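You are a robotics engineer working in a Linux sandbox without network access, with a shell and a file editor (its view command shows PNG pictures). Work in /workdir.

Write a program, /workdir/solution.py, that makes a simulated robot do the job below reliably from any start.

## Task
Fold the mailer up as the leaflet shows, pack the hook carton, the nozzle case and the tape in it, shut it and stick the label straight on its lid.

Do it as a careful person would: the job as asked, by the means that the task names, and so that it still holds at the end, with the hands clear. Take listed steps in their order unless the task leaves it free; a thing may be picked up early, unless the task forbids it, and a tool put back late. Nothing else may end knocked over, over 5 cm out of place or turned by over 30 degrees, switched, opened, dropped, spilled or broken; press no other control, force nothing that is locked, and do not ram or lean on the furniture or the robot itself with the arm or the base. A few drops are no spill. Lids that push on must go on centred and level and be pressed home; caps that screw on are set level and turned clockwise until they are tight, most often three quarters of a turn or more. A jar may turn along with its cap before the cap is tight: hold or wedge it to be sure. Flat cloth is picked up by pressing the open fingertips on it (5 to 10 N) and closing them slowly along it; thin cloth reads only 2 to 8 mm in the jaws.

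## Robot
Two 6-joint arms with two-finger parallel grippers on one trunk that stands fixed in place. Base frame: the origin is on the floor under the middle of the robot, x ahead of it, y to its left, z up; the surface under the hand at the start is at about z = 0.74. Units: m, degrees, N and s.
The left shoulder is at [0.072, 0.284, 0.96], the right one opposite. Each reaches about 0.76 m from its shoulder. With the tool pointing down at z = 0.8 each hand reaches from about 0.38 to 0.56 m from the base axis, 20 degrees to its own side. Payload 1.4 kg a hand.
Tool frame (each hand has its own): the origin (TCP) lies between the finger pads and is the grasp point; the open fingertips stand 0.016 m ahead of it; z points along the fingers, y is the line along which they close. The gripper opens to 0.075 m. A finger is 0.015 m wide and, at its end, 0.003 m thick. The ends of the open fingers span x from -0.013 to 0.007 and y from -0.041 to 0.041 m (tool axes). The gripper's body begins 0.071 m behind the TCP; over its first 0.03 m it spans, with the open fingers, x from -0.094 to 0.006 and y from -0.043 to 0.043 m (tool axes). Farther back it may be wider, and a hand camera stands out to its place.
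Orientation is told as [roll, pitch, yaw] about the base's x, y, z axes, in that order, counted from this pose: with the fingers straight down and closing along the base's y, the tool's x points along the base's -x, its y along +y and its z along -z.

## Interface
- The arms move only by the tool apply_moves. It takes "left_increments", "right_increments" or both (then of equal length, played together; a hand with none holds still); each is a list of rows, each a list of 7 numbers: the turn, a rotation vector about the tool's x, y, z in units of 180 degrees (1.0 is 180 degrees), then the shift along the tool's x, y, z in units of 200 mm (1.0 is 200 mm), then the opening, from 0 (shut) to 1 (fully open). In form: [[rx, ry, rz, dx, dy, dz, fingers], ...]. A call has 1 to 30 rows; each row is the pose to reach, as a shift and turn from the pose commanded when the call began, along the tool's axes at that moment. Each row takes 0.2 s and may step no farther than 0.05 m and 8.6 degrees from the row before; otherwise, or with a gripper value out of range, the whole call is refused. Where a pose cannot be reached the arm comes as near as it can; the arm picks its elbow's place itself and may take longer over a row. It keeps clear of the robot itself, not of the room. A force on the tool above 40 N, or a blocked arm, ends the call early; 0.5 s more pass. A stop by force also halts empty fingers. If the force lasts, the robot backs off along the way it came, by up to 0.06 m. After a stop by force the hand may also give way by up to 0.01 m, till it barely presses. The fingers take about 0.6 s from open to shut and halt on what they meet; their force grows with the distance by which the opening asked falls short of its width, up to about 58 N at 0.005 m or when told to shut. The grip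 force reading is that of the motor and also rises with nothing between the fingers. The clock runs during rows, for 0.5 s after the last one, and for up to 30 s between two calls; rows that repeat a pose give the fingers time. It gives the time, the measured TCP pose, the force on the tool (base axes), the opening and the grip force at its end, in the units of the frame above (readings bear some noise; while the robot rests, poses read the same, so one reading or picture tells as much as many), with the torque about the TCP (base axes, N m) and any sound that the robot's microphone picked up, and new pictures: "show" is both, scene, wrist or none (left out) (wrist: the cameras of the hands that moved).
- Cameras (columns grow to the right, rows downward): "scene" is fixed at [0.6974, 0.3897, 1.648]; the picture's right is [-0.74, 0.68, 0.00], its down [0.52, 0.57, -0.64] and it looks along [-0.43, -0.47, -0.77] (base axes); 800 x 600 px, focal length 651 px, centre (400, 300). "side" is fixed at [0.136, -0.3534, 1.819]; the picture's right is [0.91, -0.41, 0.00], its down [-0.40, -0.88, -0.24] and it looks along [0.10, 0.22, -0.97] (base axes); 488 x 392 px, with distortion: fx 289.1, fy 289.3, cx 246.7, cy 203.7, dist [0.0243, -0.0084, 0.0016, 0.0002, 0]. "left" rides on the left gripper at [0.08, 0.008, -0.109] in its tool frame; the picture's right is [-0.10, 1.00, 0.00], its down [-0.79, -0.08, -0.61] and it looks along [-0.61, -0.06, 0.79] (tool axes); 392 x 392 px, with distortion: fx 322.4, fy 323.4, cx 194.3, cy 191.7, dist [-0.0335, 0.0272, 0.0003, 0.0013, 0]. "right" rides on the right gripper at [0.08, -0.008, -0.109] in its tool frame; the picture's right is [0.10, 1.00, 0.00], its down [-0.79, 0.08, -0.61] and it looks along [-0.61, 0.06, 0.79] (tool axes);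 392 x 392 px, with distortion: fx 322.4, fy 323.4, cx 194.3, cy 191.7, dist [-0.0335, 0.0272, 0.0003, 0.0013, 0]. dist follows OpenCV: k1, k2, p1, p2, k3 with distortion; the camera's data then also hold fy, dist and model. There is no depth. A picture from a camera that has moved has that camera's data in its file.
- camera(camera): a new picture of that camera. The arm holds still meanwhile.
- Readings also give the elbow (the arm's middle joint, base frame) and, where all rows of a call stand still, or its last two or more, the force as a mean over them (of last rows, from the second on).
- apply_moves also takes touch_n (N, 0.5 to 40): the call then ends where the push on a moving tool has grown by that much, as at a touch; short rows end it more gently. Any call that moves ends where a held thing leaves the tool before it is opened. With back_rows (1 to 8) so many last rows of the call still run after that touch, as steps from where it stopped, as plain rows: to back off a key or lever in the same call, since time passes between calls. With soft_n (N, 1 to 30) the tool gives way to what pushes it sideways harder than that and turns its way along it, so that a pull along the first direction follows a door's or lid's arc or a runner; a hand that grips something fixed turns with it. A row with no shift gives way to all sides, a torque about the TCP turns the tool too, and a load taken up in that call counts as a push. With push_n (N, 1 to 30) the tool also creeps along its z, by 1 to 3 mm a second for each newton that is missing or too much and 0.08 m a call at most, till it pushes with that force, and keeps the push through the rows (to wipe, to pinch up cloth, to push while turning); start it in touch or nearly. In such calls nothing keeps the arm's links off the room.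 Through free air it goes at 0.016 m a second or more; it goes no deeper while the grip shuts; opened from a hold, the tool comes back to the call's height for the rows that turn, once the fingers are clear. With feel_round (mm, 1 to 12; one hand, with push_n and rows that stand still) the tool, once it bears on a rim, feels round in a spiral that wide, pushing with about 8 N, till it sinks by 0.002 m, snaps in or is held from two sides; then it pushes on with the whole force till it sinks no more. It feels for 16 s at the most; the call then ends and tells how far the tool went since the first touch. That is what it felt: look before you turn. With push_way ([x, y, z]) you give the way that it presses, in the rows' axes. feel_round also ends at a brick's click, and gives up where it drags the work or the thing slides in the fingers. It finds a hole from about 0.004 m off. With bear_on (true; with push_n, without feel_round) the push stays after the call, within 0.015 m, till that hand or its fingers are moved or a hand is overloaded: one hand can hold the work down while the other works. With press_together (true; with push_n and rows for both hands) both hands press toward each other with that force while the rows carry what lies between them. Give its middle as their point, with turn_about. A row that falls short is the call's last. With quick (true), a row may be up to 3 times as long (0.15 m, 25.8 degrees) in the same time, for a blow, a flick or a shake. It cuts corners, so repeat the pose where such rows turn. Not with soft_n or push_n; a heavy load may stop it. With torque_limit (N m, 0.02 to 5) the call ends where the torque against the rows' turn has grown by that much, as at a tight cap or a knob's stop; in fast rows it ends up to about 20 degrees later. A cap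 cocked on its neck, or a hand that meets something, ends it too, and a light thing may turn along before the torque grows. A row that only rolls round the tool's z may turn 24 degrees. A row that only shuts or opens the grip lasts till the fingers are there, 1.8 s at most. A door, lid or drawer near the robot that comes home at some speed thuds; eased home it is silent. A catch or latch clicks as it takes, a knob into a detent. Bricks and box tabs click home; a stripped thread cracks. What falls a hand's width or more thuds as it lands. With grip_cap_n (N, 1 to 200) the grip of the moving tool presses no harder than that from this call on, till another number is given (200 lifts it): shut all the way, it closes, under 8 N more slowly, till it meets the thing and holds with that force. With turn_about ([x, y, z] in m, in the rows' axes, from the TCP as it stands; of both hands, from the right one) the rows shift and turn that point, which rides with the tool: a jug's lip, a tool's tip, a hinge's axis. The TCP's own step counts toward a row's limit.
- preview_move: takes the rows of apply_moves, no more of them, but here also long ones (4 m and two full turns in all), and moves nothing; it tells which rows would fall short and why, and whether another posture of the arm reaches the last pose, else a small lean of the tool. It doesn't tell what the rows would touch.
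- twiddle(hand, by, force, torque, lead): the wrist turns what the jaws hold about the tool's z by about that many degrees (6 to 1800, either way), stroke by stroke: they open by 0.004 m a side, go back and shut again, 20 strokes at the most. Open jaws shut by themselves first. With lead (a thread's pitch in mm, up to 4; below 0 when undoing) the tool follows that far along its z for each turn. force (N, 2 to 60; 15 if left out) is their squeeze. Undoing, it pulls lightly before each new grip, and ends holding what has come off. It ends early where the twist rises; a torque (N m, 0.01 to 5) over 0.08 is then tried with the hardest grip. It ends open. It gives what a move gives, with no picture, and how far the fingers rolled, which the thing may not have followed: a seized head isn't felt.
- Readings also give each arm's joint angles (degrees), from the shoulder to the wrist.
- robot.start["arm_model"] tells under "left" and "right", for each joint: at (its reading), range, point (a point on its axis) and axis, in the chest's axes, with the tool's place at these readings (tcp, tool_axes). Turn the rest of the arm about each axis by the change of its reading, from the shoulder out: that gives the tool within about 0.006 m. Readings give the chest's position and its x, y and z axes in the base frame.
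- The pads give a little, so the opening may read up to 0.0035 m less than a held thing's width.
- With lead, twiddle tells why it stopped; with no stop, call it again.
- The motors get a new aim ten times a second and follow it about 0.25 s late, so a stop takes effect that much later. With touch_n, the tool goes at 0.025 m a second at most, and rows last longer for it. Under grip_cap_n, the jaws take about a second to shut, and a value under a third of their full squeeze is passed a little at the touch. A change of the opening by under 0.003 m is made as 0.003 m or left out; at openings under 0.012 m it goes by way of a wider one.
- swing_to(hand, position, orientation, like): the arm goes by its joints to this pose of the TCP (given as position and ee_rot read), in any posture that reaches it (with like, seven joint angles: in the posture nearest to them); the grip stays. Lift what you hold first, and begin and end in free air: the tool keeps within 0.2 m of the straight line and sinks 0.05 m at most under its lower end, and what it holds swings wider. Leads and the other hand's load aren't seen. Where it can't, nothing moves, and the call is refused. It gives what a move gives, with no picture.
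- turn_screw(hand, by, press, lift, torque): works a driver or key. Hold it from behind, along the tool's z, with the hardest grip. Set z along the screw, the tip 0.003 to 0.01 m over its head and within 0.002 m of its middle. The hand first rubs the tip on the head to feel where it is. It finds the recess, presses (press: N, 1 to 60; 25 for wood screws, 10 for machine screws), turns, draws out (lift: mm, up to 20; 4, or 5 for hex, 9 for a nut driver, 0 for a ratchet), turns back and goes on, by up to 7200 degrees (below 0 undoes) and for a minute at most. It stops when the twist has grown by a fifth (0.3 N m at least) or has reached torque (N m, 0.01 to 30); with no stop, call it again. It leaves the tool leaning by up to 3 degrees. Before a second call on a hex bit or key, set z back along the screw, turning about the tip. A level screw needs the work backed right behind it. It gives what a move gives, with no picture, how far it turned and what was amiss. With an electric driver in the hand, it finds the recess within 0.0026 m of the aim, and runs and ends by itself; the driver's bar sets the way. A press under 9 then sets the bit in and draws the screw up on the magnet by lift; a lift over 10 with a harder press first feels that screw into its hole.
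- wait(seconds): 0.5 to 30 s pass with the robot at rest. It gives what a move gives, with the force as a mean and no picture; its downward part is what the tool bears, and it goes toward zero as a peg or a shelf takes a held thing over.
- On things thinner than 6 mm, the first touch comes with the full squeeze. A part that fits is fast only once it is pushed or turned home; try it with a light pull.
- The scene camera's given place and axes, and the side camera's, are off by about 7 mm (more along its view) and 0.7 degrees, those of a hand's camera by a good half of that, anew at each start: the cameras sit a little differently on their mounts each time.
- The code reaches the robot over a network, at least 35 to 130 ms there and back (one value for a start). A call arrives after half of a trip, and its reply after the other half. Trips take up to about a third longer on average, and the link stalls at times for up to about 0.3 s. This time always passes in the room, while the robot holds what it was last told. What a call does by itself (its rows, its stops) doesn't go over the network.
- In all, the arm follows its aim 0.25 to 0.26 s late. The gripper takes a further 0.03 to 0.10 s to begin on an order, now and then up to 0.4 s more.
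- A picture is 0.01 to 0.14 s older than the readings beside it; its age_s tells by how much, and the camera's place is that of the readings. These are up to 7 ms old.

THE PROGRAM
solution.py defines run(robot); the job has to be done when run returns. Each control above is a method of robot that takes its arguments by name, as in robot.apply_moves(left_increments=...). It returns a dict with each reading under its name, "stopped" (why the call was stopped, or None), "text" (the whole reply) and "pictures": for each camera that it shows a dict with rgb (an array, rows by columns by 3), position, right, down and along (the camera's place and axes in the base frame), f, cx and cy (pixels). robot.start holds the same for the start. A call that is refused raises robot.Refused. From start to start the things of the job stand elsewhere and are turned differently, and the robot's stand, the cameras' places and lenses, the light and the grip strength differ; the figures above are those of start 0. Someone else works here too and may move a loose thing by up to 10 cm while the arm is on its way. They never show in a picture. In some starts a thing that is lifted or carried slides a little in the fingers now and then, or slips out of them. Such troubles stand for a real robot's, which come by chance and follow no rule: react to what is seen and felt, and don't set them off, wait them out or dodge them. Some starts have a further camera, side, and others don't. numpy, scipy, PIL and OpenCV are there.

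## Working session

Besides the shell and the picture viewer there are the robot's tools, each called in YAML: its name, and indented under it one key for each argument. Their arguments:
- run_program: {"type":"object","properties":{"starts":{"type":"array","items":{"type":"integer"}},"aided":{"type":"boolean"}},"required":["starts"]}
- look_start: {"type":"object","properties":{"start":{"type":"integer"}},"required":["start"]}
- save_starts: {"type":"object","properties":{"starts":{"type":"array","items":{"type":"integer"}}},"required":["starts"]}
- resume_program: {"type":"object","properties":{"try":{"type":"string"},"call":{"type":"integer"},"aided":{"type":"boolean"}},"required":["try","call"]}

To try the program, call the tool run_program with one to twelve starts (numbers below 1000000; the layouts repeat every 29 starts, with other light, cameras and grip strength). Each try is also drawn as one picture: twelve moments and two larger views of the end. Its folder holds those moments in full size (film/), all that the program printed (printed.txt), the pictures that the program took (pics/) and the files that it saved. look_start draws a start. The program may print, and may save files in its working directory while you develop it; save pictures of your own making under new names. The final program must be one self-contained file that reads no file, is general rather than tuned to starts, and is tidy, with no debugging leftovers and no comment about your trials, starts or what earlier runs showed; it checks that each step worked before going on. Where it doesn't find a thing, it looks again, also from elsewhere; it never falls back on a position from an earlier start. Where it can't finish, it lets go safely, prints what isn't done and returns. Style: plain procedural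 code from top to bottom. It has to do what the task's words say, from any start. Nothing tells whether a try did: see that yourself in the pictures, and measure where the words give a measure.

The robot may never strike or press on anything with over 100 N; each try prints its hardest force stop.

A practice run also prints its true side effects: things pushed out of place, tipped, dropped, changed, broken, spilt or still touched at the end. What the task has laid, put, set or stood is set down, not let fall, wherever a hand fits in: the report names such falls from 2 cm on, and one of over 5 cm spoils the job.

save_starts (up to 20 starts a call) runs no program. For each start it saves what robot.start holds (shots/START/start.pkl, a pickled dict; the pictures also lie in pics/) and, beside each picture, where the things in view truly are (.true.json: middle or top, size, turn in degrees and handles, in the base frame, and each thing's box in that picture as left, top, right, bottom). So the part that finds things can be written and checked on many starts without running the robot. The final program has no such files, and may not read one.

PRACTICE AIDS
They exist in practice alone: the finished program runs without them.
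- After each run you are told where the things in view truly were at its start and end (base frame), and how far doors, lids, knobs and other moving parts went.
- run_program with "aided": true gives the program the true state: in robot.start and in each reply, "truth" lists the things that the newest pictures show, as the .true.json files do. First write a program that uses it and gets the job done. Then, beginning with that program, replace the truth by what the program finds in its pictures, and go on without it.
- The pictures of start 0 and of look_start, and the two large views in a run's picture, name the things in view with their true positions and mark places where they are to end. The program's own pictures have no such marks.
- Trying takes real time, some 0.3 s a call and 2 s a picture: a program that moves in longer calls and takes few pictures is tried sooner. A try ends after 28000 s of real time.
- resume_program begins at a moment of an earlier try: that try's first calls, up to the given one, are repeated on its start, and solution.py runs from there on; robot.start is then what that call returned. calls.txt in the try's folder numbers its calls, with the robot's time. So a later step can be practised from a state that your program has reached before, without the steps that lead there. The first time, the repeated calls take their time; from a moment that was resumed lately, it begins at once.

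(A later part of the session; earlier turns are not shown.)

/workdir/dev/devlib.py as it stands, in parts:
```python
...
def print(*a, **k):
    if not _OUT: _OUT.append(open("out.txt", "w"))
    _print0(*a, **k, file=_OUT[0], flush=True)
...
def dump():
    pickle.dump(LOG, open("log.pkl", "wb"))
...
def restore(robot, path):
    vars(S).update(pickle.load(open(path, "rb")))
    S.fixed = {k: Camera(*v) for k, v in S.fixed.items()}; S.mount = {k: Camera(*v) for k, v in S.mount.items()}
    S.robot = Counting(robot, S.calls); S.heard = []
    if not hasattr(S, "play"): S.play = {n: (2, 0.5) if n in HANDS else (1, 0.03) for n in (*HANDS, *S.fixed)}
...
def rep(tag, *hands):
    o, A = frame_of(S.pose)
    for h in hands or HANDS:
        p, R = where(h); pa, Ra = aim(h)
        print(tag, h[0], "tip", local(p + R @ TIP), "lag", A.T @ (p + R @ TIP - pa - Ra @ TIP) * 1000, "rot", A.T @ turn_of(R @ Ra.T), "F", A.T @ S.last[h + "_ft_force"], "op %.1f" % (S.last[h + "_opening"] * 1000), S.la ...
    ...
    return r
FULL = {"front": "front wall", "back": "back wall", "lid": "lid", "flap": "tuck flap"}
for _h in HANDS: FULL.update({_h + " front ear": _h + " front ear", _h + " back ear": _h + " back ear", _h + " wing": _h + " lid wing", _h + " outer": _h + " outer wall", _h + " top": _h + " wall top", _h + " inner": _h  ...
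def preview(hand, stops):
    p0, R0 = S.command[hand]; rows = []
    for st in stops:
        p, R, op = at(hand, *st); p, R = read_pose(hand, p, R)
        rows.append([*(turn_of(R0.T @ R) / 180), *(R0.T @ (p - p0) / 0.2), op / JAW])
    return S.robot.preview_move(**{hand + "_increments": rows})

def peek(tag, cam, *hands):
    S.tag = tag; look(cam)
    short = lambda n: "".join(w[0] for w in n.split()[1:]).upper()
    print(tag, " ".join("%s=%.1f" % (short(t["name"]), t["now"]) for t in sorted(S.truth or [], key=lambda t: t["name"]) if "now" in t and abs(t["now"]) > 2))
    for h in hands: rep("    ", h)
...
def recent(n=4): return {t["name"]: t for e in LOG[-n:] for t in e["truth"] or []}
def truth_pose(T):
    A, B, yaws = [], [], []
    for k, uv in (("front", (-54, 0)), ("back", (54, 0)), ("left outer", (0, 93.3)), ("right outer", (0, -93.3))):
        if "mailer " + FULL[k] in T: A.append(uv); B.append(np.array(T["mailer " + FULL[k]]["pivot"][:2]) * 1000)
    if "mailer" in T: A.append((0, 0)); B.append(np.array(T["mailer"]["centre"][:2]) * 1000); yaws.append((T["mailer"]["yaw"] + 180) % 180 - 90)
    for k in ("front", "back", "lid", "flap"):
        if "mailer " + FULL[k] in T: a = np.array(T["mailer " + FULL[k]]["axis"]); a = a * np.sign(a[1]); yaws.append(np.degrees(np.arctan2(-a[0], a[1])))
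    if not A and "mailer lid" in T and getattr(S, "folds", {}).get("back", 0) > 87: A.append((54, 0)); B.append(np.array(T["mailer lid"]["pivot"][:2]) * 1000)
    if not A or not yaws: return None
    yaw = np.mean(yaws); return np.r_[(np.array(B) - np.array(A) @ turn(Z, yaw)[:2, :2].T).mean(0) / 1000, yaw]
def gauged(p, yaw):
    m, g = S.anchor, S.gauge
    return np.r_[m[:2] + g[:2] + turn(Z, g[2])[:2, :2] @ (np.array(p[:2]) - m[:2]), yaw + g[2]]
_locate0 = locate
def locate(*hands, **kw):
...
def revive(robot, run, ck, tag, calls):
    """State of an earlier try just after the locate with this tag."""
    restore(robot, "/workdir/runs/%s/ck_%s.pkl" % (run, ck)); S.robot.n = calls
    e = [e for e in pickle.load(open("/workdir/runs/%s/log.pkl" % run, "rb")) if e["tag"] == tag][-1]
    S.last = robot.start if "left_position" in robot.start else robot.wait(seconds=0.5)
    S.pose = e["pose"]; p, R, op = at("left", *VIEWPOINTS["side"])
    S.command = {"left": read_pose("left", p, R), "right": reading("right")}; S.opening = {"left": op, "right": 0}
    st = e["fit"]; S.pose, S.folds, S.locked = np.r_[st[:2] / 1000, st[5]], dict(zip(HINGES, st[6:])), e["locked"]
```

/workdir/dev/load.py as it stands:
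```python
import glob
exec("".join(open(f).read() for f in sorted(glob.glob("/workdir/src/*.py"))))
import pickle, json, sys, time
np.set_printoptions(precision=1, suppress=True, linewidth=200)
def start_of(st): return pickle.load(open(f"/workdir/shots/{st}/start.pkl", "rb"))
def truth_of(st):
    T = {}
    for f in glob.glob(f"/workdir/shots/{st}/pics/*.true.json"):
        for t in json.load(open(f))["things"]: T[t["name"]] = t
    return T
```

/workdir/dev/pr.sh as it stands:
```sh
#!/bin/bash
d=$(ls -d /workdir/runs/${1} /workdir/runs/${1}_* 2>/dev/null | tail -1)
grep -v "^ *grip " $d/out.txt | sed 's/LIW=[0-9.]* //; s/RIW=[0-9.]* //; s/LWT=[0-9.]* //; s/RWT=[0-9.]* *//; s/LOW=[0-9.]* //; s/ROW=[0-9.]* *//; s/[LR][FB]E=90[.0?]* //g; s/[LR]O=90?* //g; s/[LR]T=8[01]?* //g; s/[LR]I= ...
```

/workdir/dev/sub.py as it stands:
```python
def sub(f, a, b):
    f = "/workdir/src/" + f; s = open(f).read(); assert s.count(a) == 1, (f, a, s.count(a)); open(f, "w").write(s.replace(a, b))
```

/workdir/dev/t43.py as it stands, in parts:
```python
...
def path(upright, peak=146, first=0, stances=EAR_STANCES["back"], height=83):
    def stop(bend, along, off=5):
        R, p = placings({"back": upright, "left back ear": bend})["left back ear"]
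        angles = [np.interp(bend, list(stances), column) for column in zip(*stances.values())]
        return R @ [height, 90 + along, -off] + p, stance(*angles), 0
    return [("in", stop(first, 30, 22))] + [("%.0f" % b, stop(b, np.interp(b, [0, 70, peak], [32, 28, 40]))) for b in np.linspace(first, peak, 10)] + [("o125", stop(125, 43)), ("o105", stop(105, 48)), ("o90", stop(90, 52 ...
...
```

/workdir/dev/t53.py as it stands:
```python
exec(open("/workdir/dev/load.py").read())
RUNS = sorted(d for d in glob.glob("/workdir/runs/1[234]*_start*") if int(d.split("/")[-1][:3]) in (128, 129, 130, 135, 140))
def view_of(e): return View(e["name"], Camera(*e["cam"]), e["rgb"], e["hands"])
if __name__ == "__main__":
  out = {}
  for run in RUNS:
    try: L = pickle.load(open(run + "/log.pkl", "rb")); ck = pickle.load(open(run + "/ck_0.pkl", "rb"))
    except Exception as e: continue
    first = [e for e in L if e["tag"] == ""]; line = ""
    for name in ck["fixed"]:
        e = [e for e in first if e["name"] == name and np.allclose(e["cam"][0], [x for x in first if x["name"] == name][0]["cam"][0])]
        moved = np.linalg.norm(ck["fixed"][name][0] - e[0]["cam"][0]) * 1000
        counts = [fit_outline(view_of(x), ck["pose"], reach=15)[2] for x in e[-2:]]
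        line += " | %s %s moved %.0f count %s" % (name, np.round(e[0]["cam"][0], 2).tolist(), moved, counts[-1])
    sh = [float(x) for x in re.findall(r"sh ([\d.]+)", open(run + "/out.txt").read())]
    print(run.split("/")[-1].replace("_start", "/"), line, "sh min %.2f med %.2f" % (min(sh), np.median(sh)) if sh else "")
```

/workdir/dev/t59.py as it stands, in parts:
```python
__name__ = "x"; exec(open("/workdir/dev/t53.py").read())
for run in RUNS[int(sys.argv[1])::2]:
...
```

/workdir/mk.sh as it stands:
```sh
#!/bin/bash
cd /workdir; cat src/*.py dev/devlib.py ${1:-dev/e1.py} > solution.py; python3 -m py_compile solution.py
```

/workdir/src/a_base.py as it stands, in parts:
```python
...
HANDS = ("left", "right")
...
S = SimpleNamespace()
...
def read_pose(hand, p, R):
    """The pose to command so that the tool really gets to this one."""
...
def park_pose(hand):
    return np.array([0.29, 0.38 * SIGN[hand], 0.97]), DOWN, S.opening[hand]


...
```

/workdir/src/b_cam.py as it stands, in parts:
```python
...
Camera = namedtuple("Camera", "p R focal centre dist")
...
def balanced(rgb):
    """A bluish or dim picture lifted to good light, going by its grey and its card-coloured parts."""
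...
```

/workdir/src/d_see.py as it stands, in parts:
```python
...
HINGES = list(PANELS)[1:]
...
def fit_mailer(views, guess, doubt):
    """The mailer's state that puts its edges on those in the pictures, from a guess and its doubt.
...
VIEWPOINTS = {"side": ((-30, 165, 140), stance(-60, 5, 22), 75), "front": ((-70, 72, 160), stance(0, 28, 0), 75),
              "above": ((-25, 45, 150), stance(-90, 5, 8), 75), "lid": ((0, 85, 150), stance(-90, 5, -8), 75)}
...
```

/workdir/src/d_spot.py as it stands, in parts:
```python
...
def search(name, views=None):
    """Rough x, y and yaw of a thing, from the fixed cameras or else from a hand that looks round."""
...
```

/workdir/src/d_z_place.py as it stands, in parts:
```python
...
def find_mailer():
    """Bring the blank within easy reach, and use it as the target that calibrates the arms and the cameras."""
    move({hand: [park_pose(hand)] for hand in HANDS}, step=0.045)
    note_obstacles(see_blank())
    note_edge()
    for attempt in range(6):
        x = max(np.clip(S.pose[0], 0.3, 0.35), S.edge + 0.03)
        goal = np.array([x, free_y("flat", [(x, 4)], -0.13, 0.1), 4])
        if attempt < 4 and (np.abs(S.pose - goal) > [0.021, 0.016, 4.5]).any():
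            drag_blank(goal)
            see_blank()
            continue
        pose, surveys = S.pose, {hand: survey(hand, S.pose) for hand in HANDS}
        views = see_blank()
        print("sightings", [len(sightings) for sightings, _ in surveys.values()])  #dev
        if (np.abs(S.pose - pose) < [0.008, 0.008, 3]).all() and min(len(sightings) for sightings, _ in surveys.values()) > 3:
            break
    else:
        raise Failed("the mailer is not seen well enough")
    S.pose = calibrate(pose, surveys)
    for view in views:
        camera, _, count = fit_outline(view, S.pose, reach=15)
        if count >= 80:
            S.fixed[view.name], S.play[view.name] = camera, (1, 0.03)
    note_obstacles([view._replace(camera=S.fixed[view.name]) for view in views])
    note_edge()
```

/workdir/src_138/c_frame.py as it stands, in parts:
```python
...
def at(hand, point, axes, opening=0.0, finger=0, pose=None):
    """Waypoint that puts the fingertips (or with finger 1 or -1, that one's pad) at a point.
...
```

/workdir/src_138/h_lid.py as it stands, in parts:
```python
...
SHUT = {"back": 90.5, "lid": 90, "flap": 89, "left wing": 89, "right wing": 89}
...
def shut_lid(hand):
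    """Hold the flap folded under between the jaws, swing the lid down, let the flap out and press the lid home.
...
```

```bash
cd /workdir && python3 - <<'EOF'
import sys; sys.path.insert(0,'dev')
from sub import sub
sub('d_z_place.py', 'if count >= 80:', 'if count >= 110:')
EOF
cat > dev/t60.py <<'EOF'
__name__ = "x"; exec(open("/workdir/dev/t53.py").read())
dl = open("/workdir/dev/devlib.py").read(); exec(dl[dl.index("FULL = {"):dl.index("def preview")]); exec(dl[dl.index("def truth_pose"):dl.index("_locate0 =")])
def groups(L, n):
    G = [e for e in L if "fit" in e]
    return [G[i:i + n] for i in range(0, len(G), n)]
for run in sys.argv[1].split(","):
    run = "/workdir/runs/" + run.replace("/", "_start"); L = pickle.load(open(run + "/log.pkl", "rb")); ck = pickle.load(open(run + "/ck_0.pkl", "rb"))
    S.anchor, S.gauge = ck["anchor"], ck["gauge"]; raw = {n: Camera(*[e for e in L if e["name"] == n][0]["cam"]) for n in ck["fixed"]}
    res = {m: [] for m in sys.argv[2].split(",")}
    for g in groups(L, len(raw) + 2)[::2]:
        e = g[0]; S.folds = e["folds"]; T = {t["name"]: t for x in g for t in x["truth"] or []}; tp = truth_pose(T)
        if tp is None: continue
        tp = gauged(tp, tp[2]); tr = {k: T["mailer " + n]["now"] for k, n in FULL.items() if "mailer " + n in T and k not in e["locked"] and not k.endswith(("top", "inner"))}
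        doubt = np.r_[10, 10, 0.7, 1, 1, 4, [0.1 if h in e["locked"] else 8 if h in e["worked"] else 3 if abs(S.folds[h]) > 4 else 1 for h in HINGES]]
        guess = np.r_[e["pose"][:2] * 1000, 0, 0, 0, e["pose"][2], [S.folds[h] for h in HINGES]]
        for mode in res:
            views = [view_of(x)._replace(rgb=balanced(x["rgb"])) for x in g]
            S.play = {v.name: (2, 0.5) if v.name in HANDS else (1, 0.03) for v in views}
            if mode == "log": st, sh = e["fit"], 1
            else:
                if mode != "bal":
                    views = [v._replace(camera=raw.get(v.name, v.camera)) for v in views if mode == "loose" or v.name != "side"]; S.play.update({n: (12, 1.2) for n in raw})
                st, sh = fit_mailer(views, guess, doubt)
            folds = dict(zip(HINGES, st[6:])); worst = max(tr, key=lambda k: abs(folds[k] - tr[k])) if tr else None
            res[mode].append((*(st[:2] - tp[:2] * 1000), st[5] - tp[2], abs(folds[worst] - tr[worst]) if tr else 0, sh))
    for mode, r in res.items():
        r = np.array(r); print(run.split("/")[-1], "%-6s" % mode, len(r), "rms", np.sqrt((r[:, :4] ** 2).mean(0)), "max", np.abs(r[:, :4]).max(0), "share min %.2f med %.2f" % (r[:, 4].min(), np.median(r[:, 4])), flush=True)
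EOF
(OMP_NUM_THREADS=1 python3 dev/t60.py 135/165,128/47,135/170 log,bal,loose,one > v/o0.txt 2>&1 &  OMP_NUM_THREADS=1 python3 dev/t60.py 128/69,130/137,135/160 log,bal,loose,one > v/o1.txt 2>&1; wait); cat v/o0.txt v/o1.txt
```

```text
135_start165 log    19 rms [2.5 5.7 0.2 2.8] max [ 4.9 12.2  0.6  4.7] share min 1.00 med 1.00
135_start165 bal    19 rms [2.5 5.5 0.2 2.8] max [ 4.8 12.5  0.6  4.7] share min 0.83 med 0.96
135_start165 loose  19 rms [3.  1.7 0.3 2.5] max [5.6 3.5 0.5 4.3] share min 0.85 med 0.96
135_start165 one    19 rms [3.2 1.7 0.3 2.5] max [5.8 3.7 0.5 4.5] share min 0.82 med 0.97
128_start47 log    19 rms [0.9 1.3 0.2 2.9] max [2.4 3.4 0.4 5.8] share min 1.00 med 1.00
128_start47 bal    19 rms [0.9 1.3 0.2 3.4] max [2.4 3.4 0.4 7.6] share min 0.80 med 0.97
128_start47 loose  19 rms [2.8 2.1 0.3 2.7] max [4.8 4.3 0.6 5.8] share min 0.81 med 0.96
128_start47 one    19 rms [2.8 2.1 0.3 2.7] max [4.8 4.3 0.6 5.8] share min 0.81 med 0.96
135_start170 log    19 rms [0.8 0.9 0.3 2.4] max [2.  1.8 0.7 5.3] share min 1.00 med 1.00
135_start170 bal    19 rms [0.8 0.9 0.3 2.4] max [2.  1.7 0.7 5.3] share min 0.85 med 0.97
135_start170 loose  19 rms [2.9 2.6 0.7 2.6] max [5.2 5.2 1.4 6.7] share min 0.87 med 0.97
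135_start170 one    19 rms [3.  2.5 0.5 4.2] max [ 5.4  5.2  0.9 13.7] share min 0.87 med 0.95
128_start69 log    19 rms [1.  2.4 0.3 5.2] max [ 2.4  8.4  0.7 19.8] share min 1.00 med 1.00
128_start69 bal    19 rms [1.1 2.8 0.3 5.2] max [ 2.7 10.4  0.7 19.6] share min 0.86 med 0.96
128_start69 loose  19 rms [3.7 2.2 0.5 4.5] max [ 6.7  6.3  1.  15. ] share min 0.51 med 0.94
128_start69 one    19 rms [3.6 2.4 0.5 4.5] max [ 6.5  6.2  1.2 15.3] share min 0.60 med 0.94
130_start137 log    19 rms [1.  1.5 0.3 3.4] max [1.9 2.3 0.7 8.8] share min 1.00 med 1.00
130_start137 bal    19 rms [1.1 1.7 0.4 3.1] max [1.9 2.8 0.8 8.6] share min 0.79 med 0.96
130_start137 loose  19 rms [2.6 2.4 0.4 3.2] max [5.1 4.1 0.8 8.7] share min 0.80 med 0.96
130_start137 one    19 rms [2.6 2.4 0.4 3.2] max [5.1 4.1 0.8 8.7] share min 0.80 med 0.96
135_start160 log    19 rms [0.6 1.3 0.2 2. ] max [1.2 3.1 0.5 3.9] share min 1.00 med 1.00
135_start160 bal    19 rms [0.6 1.4 0.2 2. ] max [1.2 3.3 0.5 3.9] share min 0.81 med 0.96
135_start160 loose  19 rms [3.8 1.9 0.6 2.2] max [10.1  3.3  1.   4.6] share min 0.82 med 0.95
135_start160 one    19 rms [3.8 1.8 0.4 2.3] max [9.6 3.4 0.8 5. ] share min 0.84 med 0.94
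```

```bash
cd /workdir && sed -n 620,650p runs/139_start145/calls.txt | awk '{printf "%s:%s:%s ", $1, $2, substr($4,1,1)}'; cat > dev/e7.py <<'EOF'
def run(robot):
    restore(robot, "/workdir/runs/140_start145/ck_5.pkl"); S.last = robot.wait(seconds=0.5)
    S.pose = np.array([0.42, -0.08, -17])
    S.command = {"right": read_pose("right", *at("right", *VIEWPOINTS["front"])[:2]), "left": read_pose("left", *park_pose("left")[:2])}; S.opening = {"left": S.last["left_opening"], "right": 0.075}
    rep("now")
    try:
        locate(worked={"flap": 76}); print(S.folds)
        peek("before", "scene")
        home = shut_lid("right")
        S.folds.update(SHUT)
        locate("right", worked={"lid": 90})
    finally: dump()
EOF
./mk.sh dev/e7.py
```

```text
620:822.0:c 621:822.0:c 622:826.1:a 623:827.3:a 624:828.0:a 625:829.6:a 626:830.4:a 627:831.2:a 628:832.5:a 629:833.3:a 630:834.9:a 631:836.2:a 632:836.3:c 633:836.4:c 634:836.5:c 635:836.5:c 636:841.2:a 637:842.9:a 638:845.0:a 639:846.0:a 640:847.1:a 641:848.7:a 642:849.9:a 643:851.0:a 644:852.2:a 645:853.2:a 646:854.6:a 647:855.9:a 648:857.9:a 649:858.7:a 650:859.5:a 
```

resume_program:
  try: "139_start145"
  call: 635
  aided: true

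```text
start 145: the program ran to its end; ended at 881 s after 51 calls; force stops 0; side effects: none; picture: runs/146_start145/film.png
truly, at the start (base frame, m): mailer middle [0.306, -0.111, 0.741], turned -69.0 degrees; hook carton middle [0.336, -0.546, 0.752], turned 154.0 degrees; mailer inside top [0.31, -0.11, 0.743], turned -69.0 degrees; nozzle case middle [0.375, -0.477, 0.752], turned 144.0 degrees; tape middle [0.415, -0.407, 0.752], turned -30.0 degrees; label middle [0.34, 0.285, 0.815], turned -98.0 degrees; mailer left outer wall middle [0.26, 0.006, 0.741], turned to -0.0 degrees (shut 90.0, open 0.0); mailer left wall top middle [0.247, 0.04, 0.741], turned to 0.0 degrees (shut 90.0, open 0.0); mailer left back ear middle [0.344, 0.026, 0.741], turned to 0.0 degrees (shut 90.0, open 0.0); mailer left front ear middle [0.185, -0.036, 0.741], turned to -0.0 degrees (shut 90.0, open 0.0); mailer left inner wall middle [0.234, 0.073, 0.741], turned to 0.0 degrees (shut 90.0, open 0.0); mailer right front ear middle [0.268, -0.248, 0.741], turned to -0.0 degrees (shut 90.0, open 0.0); mailer back wall middle [0.387, -0.08, 0.741], turned to -0.0 degrees (shut 90.0, open 0.0); mailer right inner wall middle [0.377, -0.295, 0.741], turned to 0.0 degrees (shut 90.0, open 0.0); mailer front wall middle [0.226, -0.142, 0.741], turned to 0.0 degrees (shut 90.0, open 0.0); mailer right wall top middle [0.365, -0.262, 0.741], turned to 0.0 degrees (shut 90.0, open 0.0)
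truly, at the end (base frame, m): mailer middle [0.464, -0.096, 0.741], turned -105.0 degrees; hook carton middle [0.475, -0.047, 0.751], turned 164.0 degrees; mailer inside top [0.468, -0.097, 0.743], turned -105.0 degrees; nozzle case middle [0.458, -0.09, 0.751], turned 160.0 degrees; tape middle [0.44, -0.145, 0.751], turned -29.0 degrees; label middle [0.34, 0.285, 0.815], turned -98.0 degrees; mailer right lid wing middle [0.448, -0.179, 0.841], turned to 85.7 degrees (shut 90.0, open 0.0); mailer right wall top middle [0.44, -0.183, 0.807], turned to 82.1 degrees (shut 90.0, open 0.0); mailer right outer wall middle [0.439, -0.187, 0.774], turned to 89.6 degrees (shut 90.0, open 0.0); mailer right inner wall middle [0.441, -0.18, 0.775], turned to 97.2 degrees (shut 90.0, open 0.0); mailer tuck flap middle [0.439, -0.09, 0.89], turned to 76.9 degrees (shut 90.0, open 0.0); mailer lid middle [0.49, -0.104, 0.852], turned to 28.5 degrees (shut 90.0, open 0.0); mailer front wall middle [0.412, -0.082, 0.774], turned to 89.6 degrees (shut 90.0, open 0.0); label feeder middle [0.377, 0.28, 0.777], turned -98.0 degrees; mailer back wall middle [0.515, -0.111, 0.774], turned to 90.7 degrees (shut 90.0, open 0.0); mailer left lid wing middle [0.492, -0.018, 0.841], turned to 86.2 degrees (shut 90.0, open 0.0)
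truly, parts that move: mailer left outer wall turns from 90 (shut) to 0 (open) degrees: -0 at the start, -0 to 92.6 on the way, 89.6 at the end; mailer left wall top turns from 90 (shut) to 0 (open) degrees: 0 at the start, 0 to 99.1 on the way, 82.4 at the end; mailer left back ear turns from 90 (shut) to 0 (open) degrees: 0 at the start, 0 to 138.8 on the way, 89.5 at the end; mailer left front ear turns from 90 (shut) to 0 (open) degrees: -0 at the start, -0 to 141.4 on the way, 89.5 at the end; mailer left inner wall turns from 90 (shut) to 0 (open) degrees: 0 at the start, 0 to 105.7 on the way, 96.9 at the end; mailer right front ear turns from 90 (shut) to 0 (open) degrees: -0 at the start, -0 to 140.7 on the way, 89.5 at the end; mailer back wall turns from 90 (shut) to 0 (open) degrees: -0 at the start, -0 to 139 on the way, 90.7 at the end; mailer right inner wall turns from 90 (shut) to 0 (open) degrees: 0 at the start, -0.1 to 107.8 on the way, 97.2 at the end
```

```bash
cd /workdir; dev/pr.sh 146_start145; python3 dev/show.py 146_start145 "range(4,14)" 300 5
```

```text
now l tip [-260.2 403.2 213.8] lag [-1.4 1.3 -0.2] rot [ 0.3 0.1 -0.1] F [0.5 0.3 0. ] op 74.9 
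now r tip [-69.8 -71.5 160.9] lag [0.2 0.5 0.9] rot [ 0.4 0.2 -0.1] F [-1.3 -0.8 -0.6] op 74.9 
run:6 c619 t838 (419 -80 -18) moved -1 -0 -1 err [-0.8 1.8 0.3] tilt 0.4 sh 0.99 flap=77/78 LW=88/86
{'front': np.float64(90.53537356034934), 'back': np.float64(89.33664213089232), 'lid': np.float64(-11.77530364584712), 'flap': np.float64(76
before BW=90.1 FW=89.6 LLW=85.6 L=-12.5 RFE=89.5 RLW=83.9 TF=77.5
1 90 BW=90.1 FW=89.6 LLW=85.6 L=-6.5 RLW=83.9 TF=96.8
 r tip [ 40.8 -0. 174.4] lag [ 5.4 -0. 4.5] rot [ 0.6 -1.1 -0.2] F [ 3.6 -0.5 6.6] op 49.0 
5 102 BW=90.7 LLW=85.6 L=-13.1 RLW=83.9 TF=104.7
 r tip [ 48.5 1. 169. ] lag [20.5 1. 12.3] rot [ 1.3 -5.3 -0.6] F [ 1.6 -5.9 15.5] op 49.0 
8 115 BW=91.2 LLW=85.6 L=-20.6 RLW=83.9 TF=119.7
 r tip [ 61.9 0.9 161.9] lag [38. 0.9 15.1] rot [ 0.7 -9.3 -0.6] F [ 5.4 -3.4 16. ] op 41.3 
14 118 BW=91.2 FW=89.6 LLW=85.6 L=-3.8 RLW=83.9 TF=121.1
 r tip [ 36.6 1.1 162.6] lag [20.9 1.1 15.1] rot [ 0.8 -5.3 -1.1] F [ 2. -0.5 10.9] op 41.6 
27 118 BW=91.2 FW=89.6 LLW=85.6 L=9.6 RLW=83.9 TF=122.1
 r tip [ 15.6 0.8 156.1] lag [17.2 0.8 19. ] rot [ 0.6 -5.5 -1.7] F [-0.5 0.4 10.8] op 41.6 
40 118 BW=90.7 FW=89.6 LLW=87.0 L=32.3 RLW=87.1 TF=115.5
 r tip [ -1.5 -0.3 142.9] lag [14.2 -0.3 21.2] rot [ 0.8 -5.3 -2.2] F [-3.2 -1.5 10.3] op 41.6 
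52 118 FW=89.6 LLW=88.4 L=57.4 RLW=88.4 TF=82.3
 r tip [-18.8 -1.3 109.7] lag [ 4.6 -1.3 6.2] rot [ 0. -1.4 -0.8] F [-1.3 -0.4 4.4] op 38.7 
63 118 FW=89.6 LLW=88.6 L=66.7 RLW=88.6 TF=77.8
 r tip [-23.9 -0.9 94.4] lag [ 3. -0.9 5.5] rot [ 0.3 -1.2 -0.7] F [-0.4 -0.2 3.3] op 38.7 
72 FW=89.6 LLW=88.5 L=59.7 RLW=88.5 TF=82.3
 r tip [-47.9 -0.3 88.1] lag [ 0. -0.3 1.3] rot [ 0.1 -0.2 -0.1] F [-2.9 -2.9 0.9] op 44.5 
home FW=89.6 L=38.0 RLW=87.8 TF=97.1
 r tip [-53.7 -1.3 26.4] lag [-0.8 -1.3 1.4] rot [ 0. 0.5 -0.5] F [-0.2 0.4 1.4] op 44.5 
wide search, share 0.16
run:10 c665 t880 (460 -93 -15) moved 42 0 3 err [-0.8 1. 0.4] tilt 0.1 sh 0.97 lid=28/28 flap=80/77 RW=86/86
```

View /workdir/v/a.png

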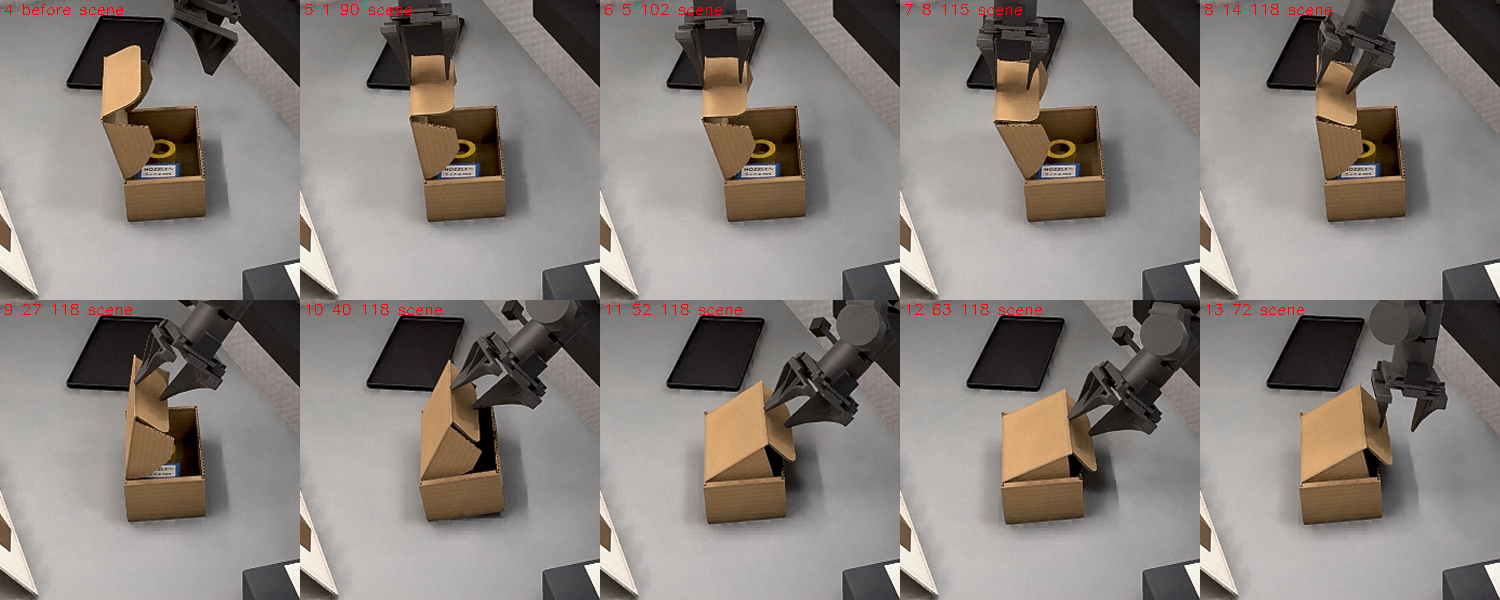

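```bash
cd /workdir && python3 - <<'EOF'
import glob, re, pickle, numpy as np
for run in sorted(glob.glob("runs/1[234]*_start*")):
    try: s = open(run + "/out.txt").read()
    except: continue
    m = re.search(r"close:6 c(\d+).*\n1 90 (.*)\n.*lag \[(.*?)\].*\n5 102 (.*)\n.*lag \[(.*?)\].*\n8 115 .*\n.*lag \[(.*?)\](?:.*\n)*?close:9 c(\d+)", s)
    if not m or int(run[5:8]) < 128: continue
    try: ck = pickle.load(open(run + "/ck_5.pkl", "rb")); first = ck["folds"]["back"] + ck["folds"]["lid"] - 90
    except: first = 99
    g = lambda t, k: (re.search(r"\b%s=(\S+)" % k, t) or [0, "0"])[1]
    print(run[5:].replace("_start", "/"), "first %.0f" % first, "L", g(m[2], "L"), "TF", g(m[2], "TF"), "lagz", m[3].split()[2], m[5].split()[2], m[6].split()[2], "calls", int(m[7]) - int(m[1]))
EOF
```

```text
128/44 first -11 L -2.4 TF 96.1 lagz 1.6 1.7 1.5 calls 33
128/45 first -16 L -4.0 TF 98.0 lagz 0.4 1.8 2.5 calls 35
128/46 first -6 L -3.4 TF 94.0 lagz 2.9 3.3 3.2 calls 35
128/47 first -10 L -4.2 TF 96.2 lagz 2.5 2.3 1.9 calls 35
128/48 first -6 L 0 TF 96.4 lagz 0.2 1.4 1.7 calls 36
128/49 first -10 L -3.4 TF 95.5 lagz 2.7 3.1 1. calls 34
128/51 first -5 L 0 TF 95.0 lagz 1.8 1.2 1.8 calls 35
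128/52 first -11 L -3.6 TF 95.1 lagz 2.7 3.4 3.2 calls 35
128/53 first -5 L -2.1 TF 95.8 lagz 2.4 1.8 2.5 calls 34
128/69 first -14 L -2.1 TF 96.5 lagz 1.1 2. 3.1 calls 34
128/72 first -8 L 0 TF 96.7 lagz 0.9 2.4 1.9 calls 36
130/117 first -11 L -2.6 TF 97.2 lagz 2.6 2.7 1.1 calls 35
130/118 first -7 L 0 TF 96.3 lagz 1.9 2.6 1.7 calls 33
130/123 first -13 L -2.6 TF 98.2 lagz 2.1 1.6 1. calls 33
130/126 first -8 L -12.6 TF 76.1 lagz -39.8 -38.6 -38.5 calls 55
130/137 first -7 L 0 TF 95.7 lagz 0.6 1.4 1.6 calls 32
130/142 first -6 L -3.1 TF 96.4 lagz 1.3 0.7 0.4 calls 35
130/143 first -5 L 0 TF 96.7 lagz 2. 1.8 2.1 calls 35
130/67 first -11 L -2.6 TF 99.4 lagz 1.3 1.1 2.2 calls 34
135/155 first -8 L 0 TF 98.5 lagz 2.2 1.6 1.4 calls 36
135/156 first -12 L -4.0 TF 97.5 lagz 2.2 2.2 2.4 calls 32
135/158 first -13 L 0 TF 101.4 lagz -1.2 -0.2 -0.3 calls 34
135/159 first -7 L -3.9 TF 97.6 lagz 1.1 1.2 1.2 calls 34
135/160 first -6 L -3.1 TF 96.2 lagz 2.1 2.7 2.5 calls 33
135/161 first -19 L -5.6 TF 94.4 lagz 4.7 4.8 4. calls 35
135/162 first -8 L -2.9 TF 93.0 lagz 2.7 2.3 2.8 calls 35
135/163 first -7 L 0 TF 94.8 lagz 1.6 2.6 2.1 calls 35
135/164 first -9 L -4.0 TF 97.8 lagz 1.2 3.1 2.6 calls 35
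135/165 first -11 L -5.1 TF 95.0 lagz 4.4 2.8 3.3 calls 34
135/170 first -14 L -2.2 TF 101.4 lagz -0.8 1.1 0.4 calls 33
135/173 first -12 L -3.5 TF 98.7 lagz 0.9 0.9 1.9 calls 34
138/155 first -11 L -3.5 TF 95.9 lagz 5.3 4.7 5.4 calls 35
140/145 first -10 L -2.3 TF 97.2 lagz 1. 1.7 1. calls 34
```

```bash
cd /workdir && cat src/h_lid.py && cat src/c_frame.py && cat dev/e7.py
```

```text
# ---------------------------------------------------------------- the lid

LID = 67.5  # height of the shut lid, mm
SHUT = {"back": 90.5, "lid": 90, "flap": 89, "left wing": 89, "right wing": 89}


def on_lid(lid, flap, u, v):
    """Point on the outer face of the lid or its flap, from its place on the flat blank."""
    R, p = placings({"back": 90, "lid": lid, "flap": flap})["lid" if u < 223 else "flap"]
    return R @ [u, v, 0] + p


def lid_lean():
    """How far the lid has come from upright toward shut."""
    return S.folds["back"] + S.folds["lid"] - 90


def take_side(hand):
    """Pinch a finished side wall from above."""
    axes = leaning(0, 48)
    travel({hand: at(hand, (-32, 135, 110), leaning(15, 30), 26)})
    trace(hand, [((-26, 90, 84), leaning(0, 44), 26)])
    trace(hand, [((-14, 90, 48), axes, 26)], step=0.015)
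    trace(hand, [((-14, 90, 48), axes, 0)], rest=3, grip_cap_n=200)
    if not pinches_card(hand):
        raise Failed("the %s side wall is not caught" % hand)


def leave_side(hand):
    let_go(hand, 26, 0)
    trace(hand, [((-26, 90, 82), leaning(0, 44), 26), ((-32, 135, 110), leaning(15, 30), 26)], step=0.025)


def crease_flap():
    """Pinch the flap and fold it right over, so that it springs back to about square.

    The lid is tipped back meanwhile, as the hand cannot point upward.
    """
    def stop(lid, flap, opening=0, back=0):
        point, axes, _ = grip("flap", {"back": 90, "lid": lid, "flap": flap}, (254, 50), 35)
        return point - back * axes[:, 2], axes @ turn(Z, 180), opening

    lid, flap = lid_lean(), S.folds["flap"]
    travel({"right": at("right", *stop(lid, flap, 45, 60))})
    trace("right", [stop(lid, flap, 45)], step=0.02)
    trace("right", [stop(lid, flap)], rest=3, grip_cap_n=200)
    trace("right", [stop(-15, 30), stop(-30, 70), stop(-44, 110), stop(-53, 135), stop(-54, 140)], swing=5)
    peek("peak", "scene", *HANDS)  #dev
    pause(4)
    trace("right", [stop(-44, 115), stop(-25, 90), stop(0, 80)], swing=5)
    trace("right", [stop(0, 80, 24)], rest=2)
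    trace("right", [stop(-4, 80, 24, 55)])


def crease_wing(hand):
    """Pinch a wing and fold it square; it springs half way back."""
    def stop(bend, opening, back=0):
        point, axes, _ = grip("left wing", {"back": 90, "lid": lid, "left wing": bend}, (176, 120), 22)
        return point - back * axes[:, 2], axes, opening

    lid, first = lid_lean(), max(S.folds[hand + " wing"], -8) + 2
    travel({hand: at(hand, *stop(first + 3, 56, 50))})
    trace(hand, [stop(first, 56)], step=0.02)
    trace(hand, [stop(first, 0)], rest=3, grip_cap_n=200)
    trace(hand, [stop(bend, 0) for bend in np.linspace(first, 96, 8)], rest=6)
    trace(hand, [stop(72, 0), stop(52, 0)])
    trace(hand, [stop(52, 24)], rest=2)
    trace(hand, [stop(52, 24, 45)])


def flatten_wing(hand, gap):
    """Push a creased wing in with one finger and squeeze it toward the lid, so that it springs back to square."""
    def stop(v, opening, off=1):
        return R @ [168, v, -off] + p, axes, opening, 1

    folds = {"back": 90, "lid": lid_lean()}
    R, p = placings(folds)["lid"]
    axes = grip("left wing", folds, (176, 120), 22)[1]
    travel({hand: at(hand, *stop(158, 34, -55))})
    trace(hand, [stop(142, 34, 9)])
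    trace(hand, [stop(84, 34, 9), stop(68, 32, 4), stop(59, 28)], step=0.012)
    trace(hand, [stop(58, gap)], rest=6)
    peek("squeezed", "scene", hand)  #dev
    trace(hand, [stop(60, 30), stop(74, 36, 4), stop(125, 36, 7)], step=0.015)


def fold_wing(hand):
    """Fold a wing till it stays about square; a wing that stands out would catch on the side wall."""
    wing = hand + " wing"
    locate(hand, viewpoint="front")
    for gap in (11, 11, 9.5, 8):
        if S.folds[wing] < 35:
            crease_wing(hand)
            locate(hand, worked={wing: 50}, viewpoint="front")
        if S.folds[wing] >= 35:
            flatten_wing(hand, gap)
            locate(hand, worked={wing: 83}, viewpoint="front")
        if S.folds[wing] > 79.5:
            return
    raise Failed("the %s does not stay in" % wing)


def crease_lid():
    locate("left")
    take_side("left")
    shift_mailer("left", (0.45, free_y("box", [(0.45, 0)], -0.09, 0.01), 0))
    lean_on("left", 20)
    locate("right", viewpoint="front")
    for _ in range(2):
        crease_flap()
        locate("right", worked={"flap": 76, "lid": -5}, viewpoint="front")
        if S.folds["flap"] > 55:
            break
    else:
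        raise Failed("the flap does not stay folded")
    shift_mailer("left", (0.405, free_y("box", [(0.405, 0)], 0.005, 0.05), 0))
    lean_on("left")
    fold_wing("right")
    take_side("right")
    leave_side("left")
    shift_mailer("right", (0.405, free_y("wings", [(0.405, 0)], -0.15, 0.03), 0))
    lean_on("right")
    fold_wing("left")


def astride(lid, flap, ahead, along=42, slack=0):
    """Stop with the near fingertip on the flap, so far from its crease, and the far finger on the lid."""
    axes = stance(-90, ahead, 0) @ turn(Y, -np.interp(lid + flap, [70, 150], [35, 15]))
    front, ridge = on_lid(lid, flap, 223 + along, 0), on_lid(lid, 0, 222.9, 0)
    down = on_lid(lid, 0, 221.9, 0) - ridge
    back = ridge + down * ((front - ridge) @ axes[:, 2]) / (down @ axes[:, 2]) * (ahead < lid)
    return front, axes, (back - front) @ axes[:, 1] + slack, -1


def on_ridge(lid, u, ahead, opening, down=0):
    """Stop with the far finger's tip on the lid."""
    return on_lid(lid, 0, u, 0) - [0, 0, down], stance(-90, ahead, 0) @ turn(Y, -15), opening, 1


def shut_lid(hand):
    """Hold the flap folded under between the jaws, swing the lid down, let the flap out and press the lid home.

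    Tells whether the fingers got down to the box's rim.
    """
    first = lid_lean()
    least = np.clip(first, 0, 46)
    point, *rest = astride(first, np.clip(S.folds["flap"], 70, 82), least, slack=10)
    travel({hand: at(hand, point + [0, 110, 15], stance(-90, least, 42), *rest[1:])})
    trace(hand, [(point + [0, 0, 12], *rest)], step=0.02)
    for lid, flap, ahead, *more in ((1, 90, -3, 42, 7), (5, 102, -6, 42, 4), (8, 115, -3), (14, 118, 20),
                                    (27, 118, 34), (40, 118, 44), (52, 118, 46), (63, 118, 46, 38)):
        trace(hand, [astride(max(lid, first), flap, max(ahead, least - 6), *more)], step=0.008, swing=5)
        peek("%d %d" % (lid, flap), "scene", hand)  #dev
    trace(hand, [on_ridge(68, 203, 30, 45, 2)], step=0.008, swing=5)
    trace(hand, [on_ridge(72, 203, 12, 45, 2)], step=0.008, swing=5)
    peek("72", "scene", hand)  #dev
    trace(hand, [on_ridge(90, 203, 5, 45, 4)], step=0.004)
    bear_down(13, hand)
    pause(2)
    peek("home", "scene", hand)  #dev
    home = tip_height(hand) < LID
    trace(hand, [on_ridge(90, 203, 5, 45, -12)], step=0.004)
    trace(hand, [on_ridge(90, 203, 5, 45, -110)], step=0.015)
    return home


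def close():
    """A lid whose flap missed the box springs half open again."""
    park("left")
    shift_mailer("right", (0.42, np.clip(S.pose[1], -0.08, -0.02), -17))
    leave_side("right")
    for _ in range(3):
        locate("right", worked={"flap": 76}, viewpoint="front")
        home = shut_lid("right")
        S.folds.update(SHUT)
        locate("right", worked={"lid": 90})
        if lid_lean() > 70:
            break
    if not home or lid_lean() <= 70:
        raise Failed("the lid does not go home")
    S.folds.update(SHUT)
    S.locked.update(SHUT)


# ---------------------------------------------------------------- poses in the mailer's frame

def stance(yaw=0.0, ahead=0.0, out=0.0):
    """Axes of the left tool in the mailer's frame.

    From pointing down with the camera toward the robot, it is turned about the vertical (90 puts the camera
    inward), leans outward and then points so far ahead.
    """
    return turn(Y, -ahead) @ turn(X, -out) @ turn(Z, yaw) @ DOWN


def at(hand, point, axes, opening=0.0, finger=0, pose=None):
    """Waypoint that puts the fingertips (or with finger 1 or -1, that one's pad) at a point.

    Point and opening are in mm, in the frame of the mailer or of the given pose. All is told as for the left hand
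    and mirrored for the right.
    """
    origin, frame = frame_of(S.pose if pose is None else pose)
    mirror = np.diag([1, SIGN[hand], 1])
    p = (np.array(point) - finger * opening / 2 * axes[:, 1]) / 1000 - axes @ TIP
    return origin + frame @ mirror @ p, frame @ mirror @ axes @ mirror, opening / 1000


def trace(hand, way, pose=None, **options):
    """Take the fingertips along waypoints, each given as for at()."""
    return move({hand: [at(hand, *stop, pose=pose) for stop in way]}, **options)


def polar(angle, along, above=0.0):
    """Level distance from a crease and height of a point on a panel that is folded up by this angle."""
    c, s = np.cos(np.radians(angle)), np.sin(np.radians(angle))
    return along * c - above * s, 1.5 + along * s + above * c


def lag(hand):
    """How far the fingertips are held back from where they were sent (mm, told as for the left hand)."""
    (p, R), (aim_p, aim_R) = where(hand), aim(hand)
    return frame_of(S.pose)[1].T @ (p + R @ TIP - aim_p - aim_R @ TIP) * 1000 * [1, SIGN[hand], 1]


def tip_height(hand):
    p, R = where(hand)
    return ((p + R @ TIP)[2] - TABLE) * 1000


def bear_down(force, *hands):
    """Lower or raise the hands till each presses down with about that force."""
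    for _ in range(14):
        missing = {hand: force - S.last[hand + "_ft_force"][2] for hand in hands}
        if max(map(abs, missing.values())) < 2.5:
            break
        if min(map(tip_height, hands)) < -15:
            raise Failed("there is no table under the hand")
        move({hand: [(aim(hand)[0] - Z * missing[hand] / STIFFNESS / 1000, aim(hand)[1], S.opening[hand])]
              for hand in hands}, step=0.005)


def lean_on(hand, force=16):
    """Press what the hand holds straight down on the table, by loading each joint with its share of the force."""
    q, missing = joints(hand, *reading(hand)), Z * force
    slopes = np.array([tool_pose(hand, q + 0.01 * e)[0] - tool_pose(hand, q)[0] for e in np.eye(6)]) / np.radians(0.01)
    for _ in range(3):
        q = q - np.degrees(slopes @ missing / JOINT_STIFFNESS)
        reached = go(hand, *true_pose(hand, *tool_pose(hand, q)), step=0.01, swing=3)
        missing = Z * (force - S.last[hand + "_ft_force"][2]) * 0.7
        if missing[2] < 2.5 or not reached:
            break
    rep("lean", hand)  #dev


def hold(hand, u, v, axes):
    """Pin the card to the table with the fingertips."""
    travel({hand: at(hand, (u, v, 70), axes)})
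    trace(hand, [((u, v, 14), axes)])
    trace(hand, [((u, v, 3), axes)], step=0.006)
    bear_down(13, hand)


def feel_table(hand, stop):
    """Press a fingertip on the table at this stop, and tell how far over the stop the table is felt (mm)."""
    point, *rest = stop
    trace(hand, [(np.add(point, [0, 0, 12]), *rest)])
    trace(hand, [stop], step=0.005)
    start = tip_height(hand) - lag(hand)[2]
    bear_down(13, hand)
    return tip_height(hand) - start


def lift_edge(hand, u, v, length, top=48, opening=55):
    """Pry a flat side panel off the table: one pad pushes on its cut edge and takes it up briskly by friction.

    While the edge is on the pad it holds the fingers back, which tells that it came along.
    """
    def pad(out, z):
        return (u, v + out, z), stance(0, 3, 8), opening, 1

    trace(hand, [pad(10, 50)])
    for push in (14, 17, 11, 20):
        floor = feel_table(hand, pad(10, 0))
        trace(hand, [pad(9, floor - 0.5), pad(-push, floor - 0.5)], step=0.005)
        arc = [polar(angle, length) for angle in np.linspace(0, top, 4)[1:]]
        trace(hand, [pad(out - length - push, floor + z - 2.5) for out, z in arc], step=0.02)
        held = lag(hand)[1] > 6.5
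        print("lift: floor %.1f held %.1f" % (floor, lag(hand)[1]))  #dev
        trace(hand, [pad(12, 45)])
        if held:
            return
    raise Failed("a panel does not come off the table")


def pause(seconds):
    S.last = S.robot.wait(seconds=seconds)
def run(robot):
    restore(robot, "/workdir/runs/140_start145/ck_5.pkl"); S.last = robot.wait(seconds=0.5)
    S.pose = np.array([0.42, -0.08, -17])
    S.command = {"right": read_pose("right", *at("right", *VIEWPOINTS["front"])[:2]), "left": read_pose("left", *park_pose("left")[:2])}; S.opening = {"left": S.last["left_opening"], "right": 0.075}
    rep("now")
    try:
        locate(worked={"flap": 76}); print(S.folds)
        peek("before", "scene")
        home = shut_lid("right")
        S.folds.update(SHUT)
        locate("right", worked={"lid": 90})
    finally: dump()
```

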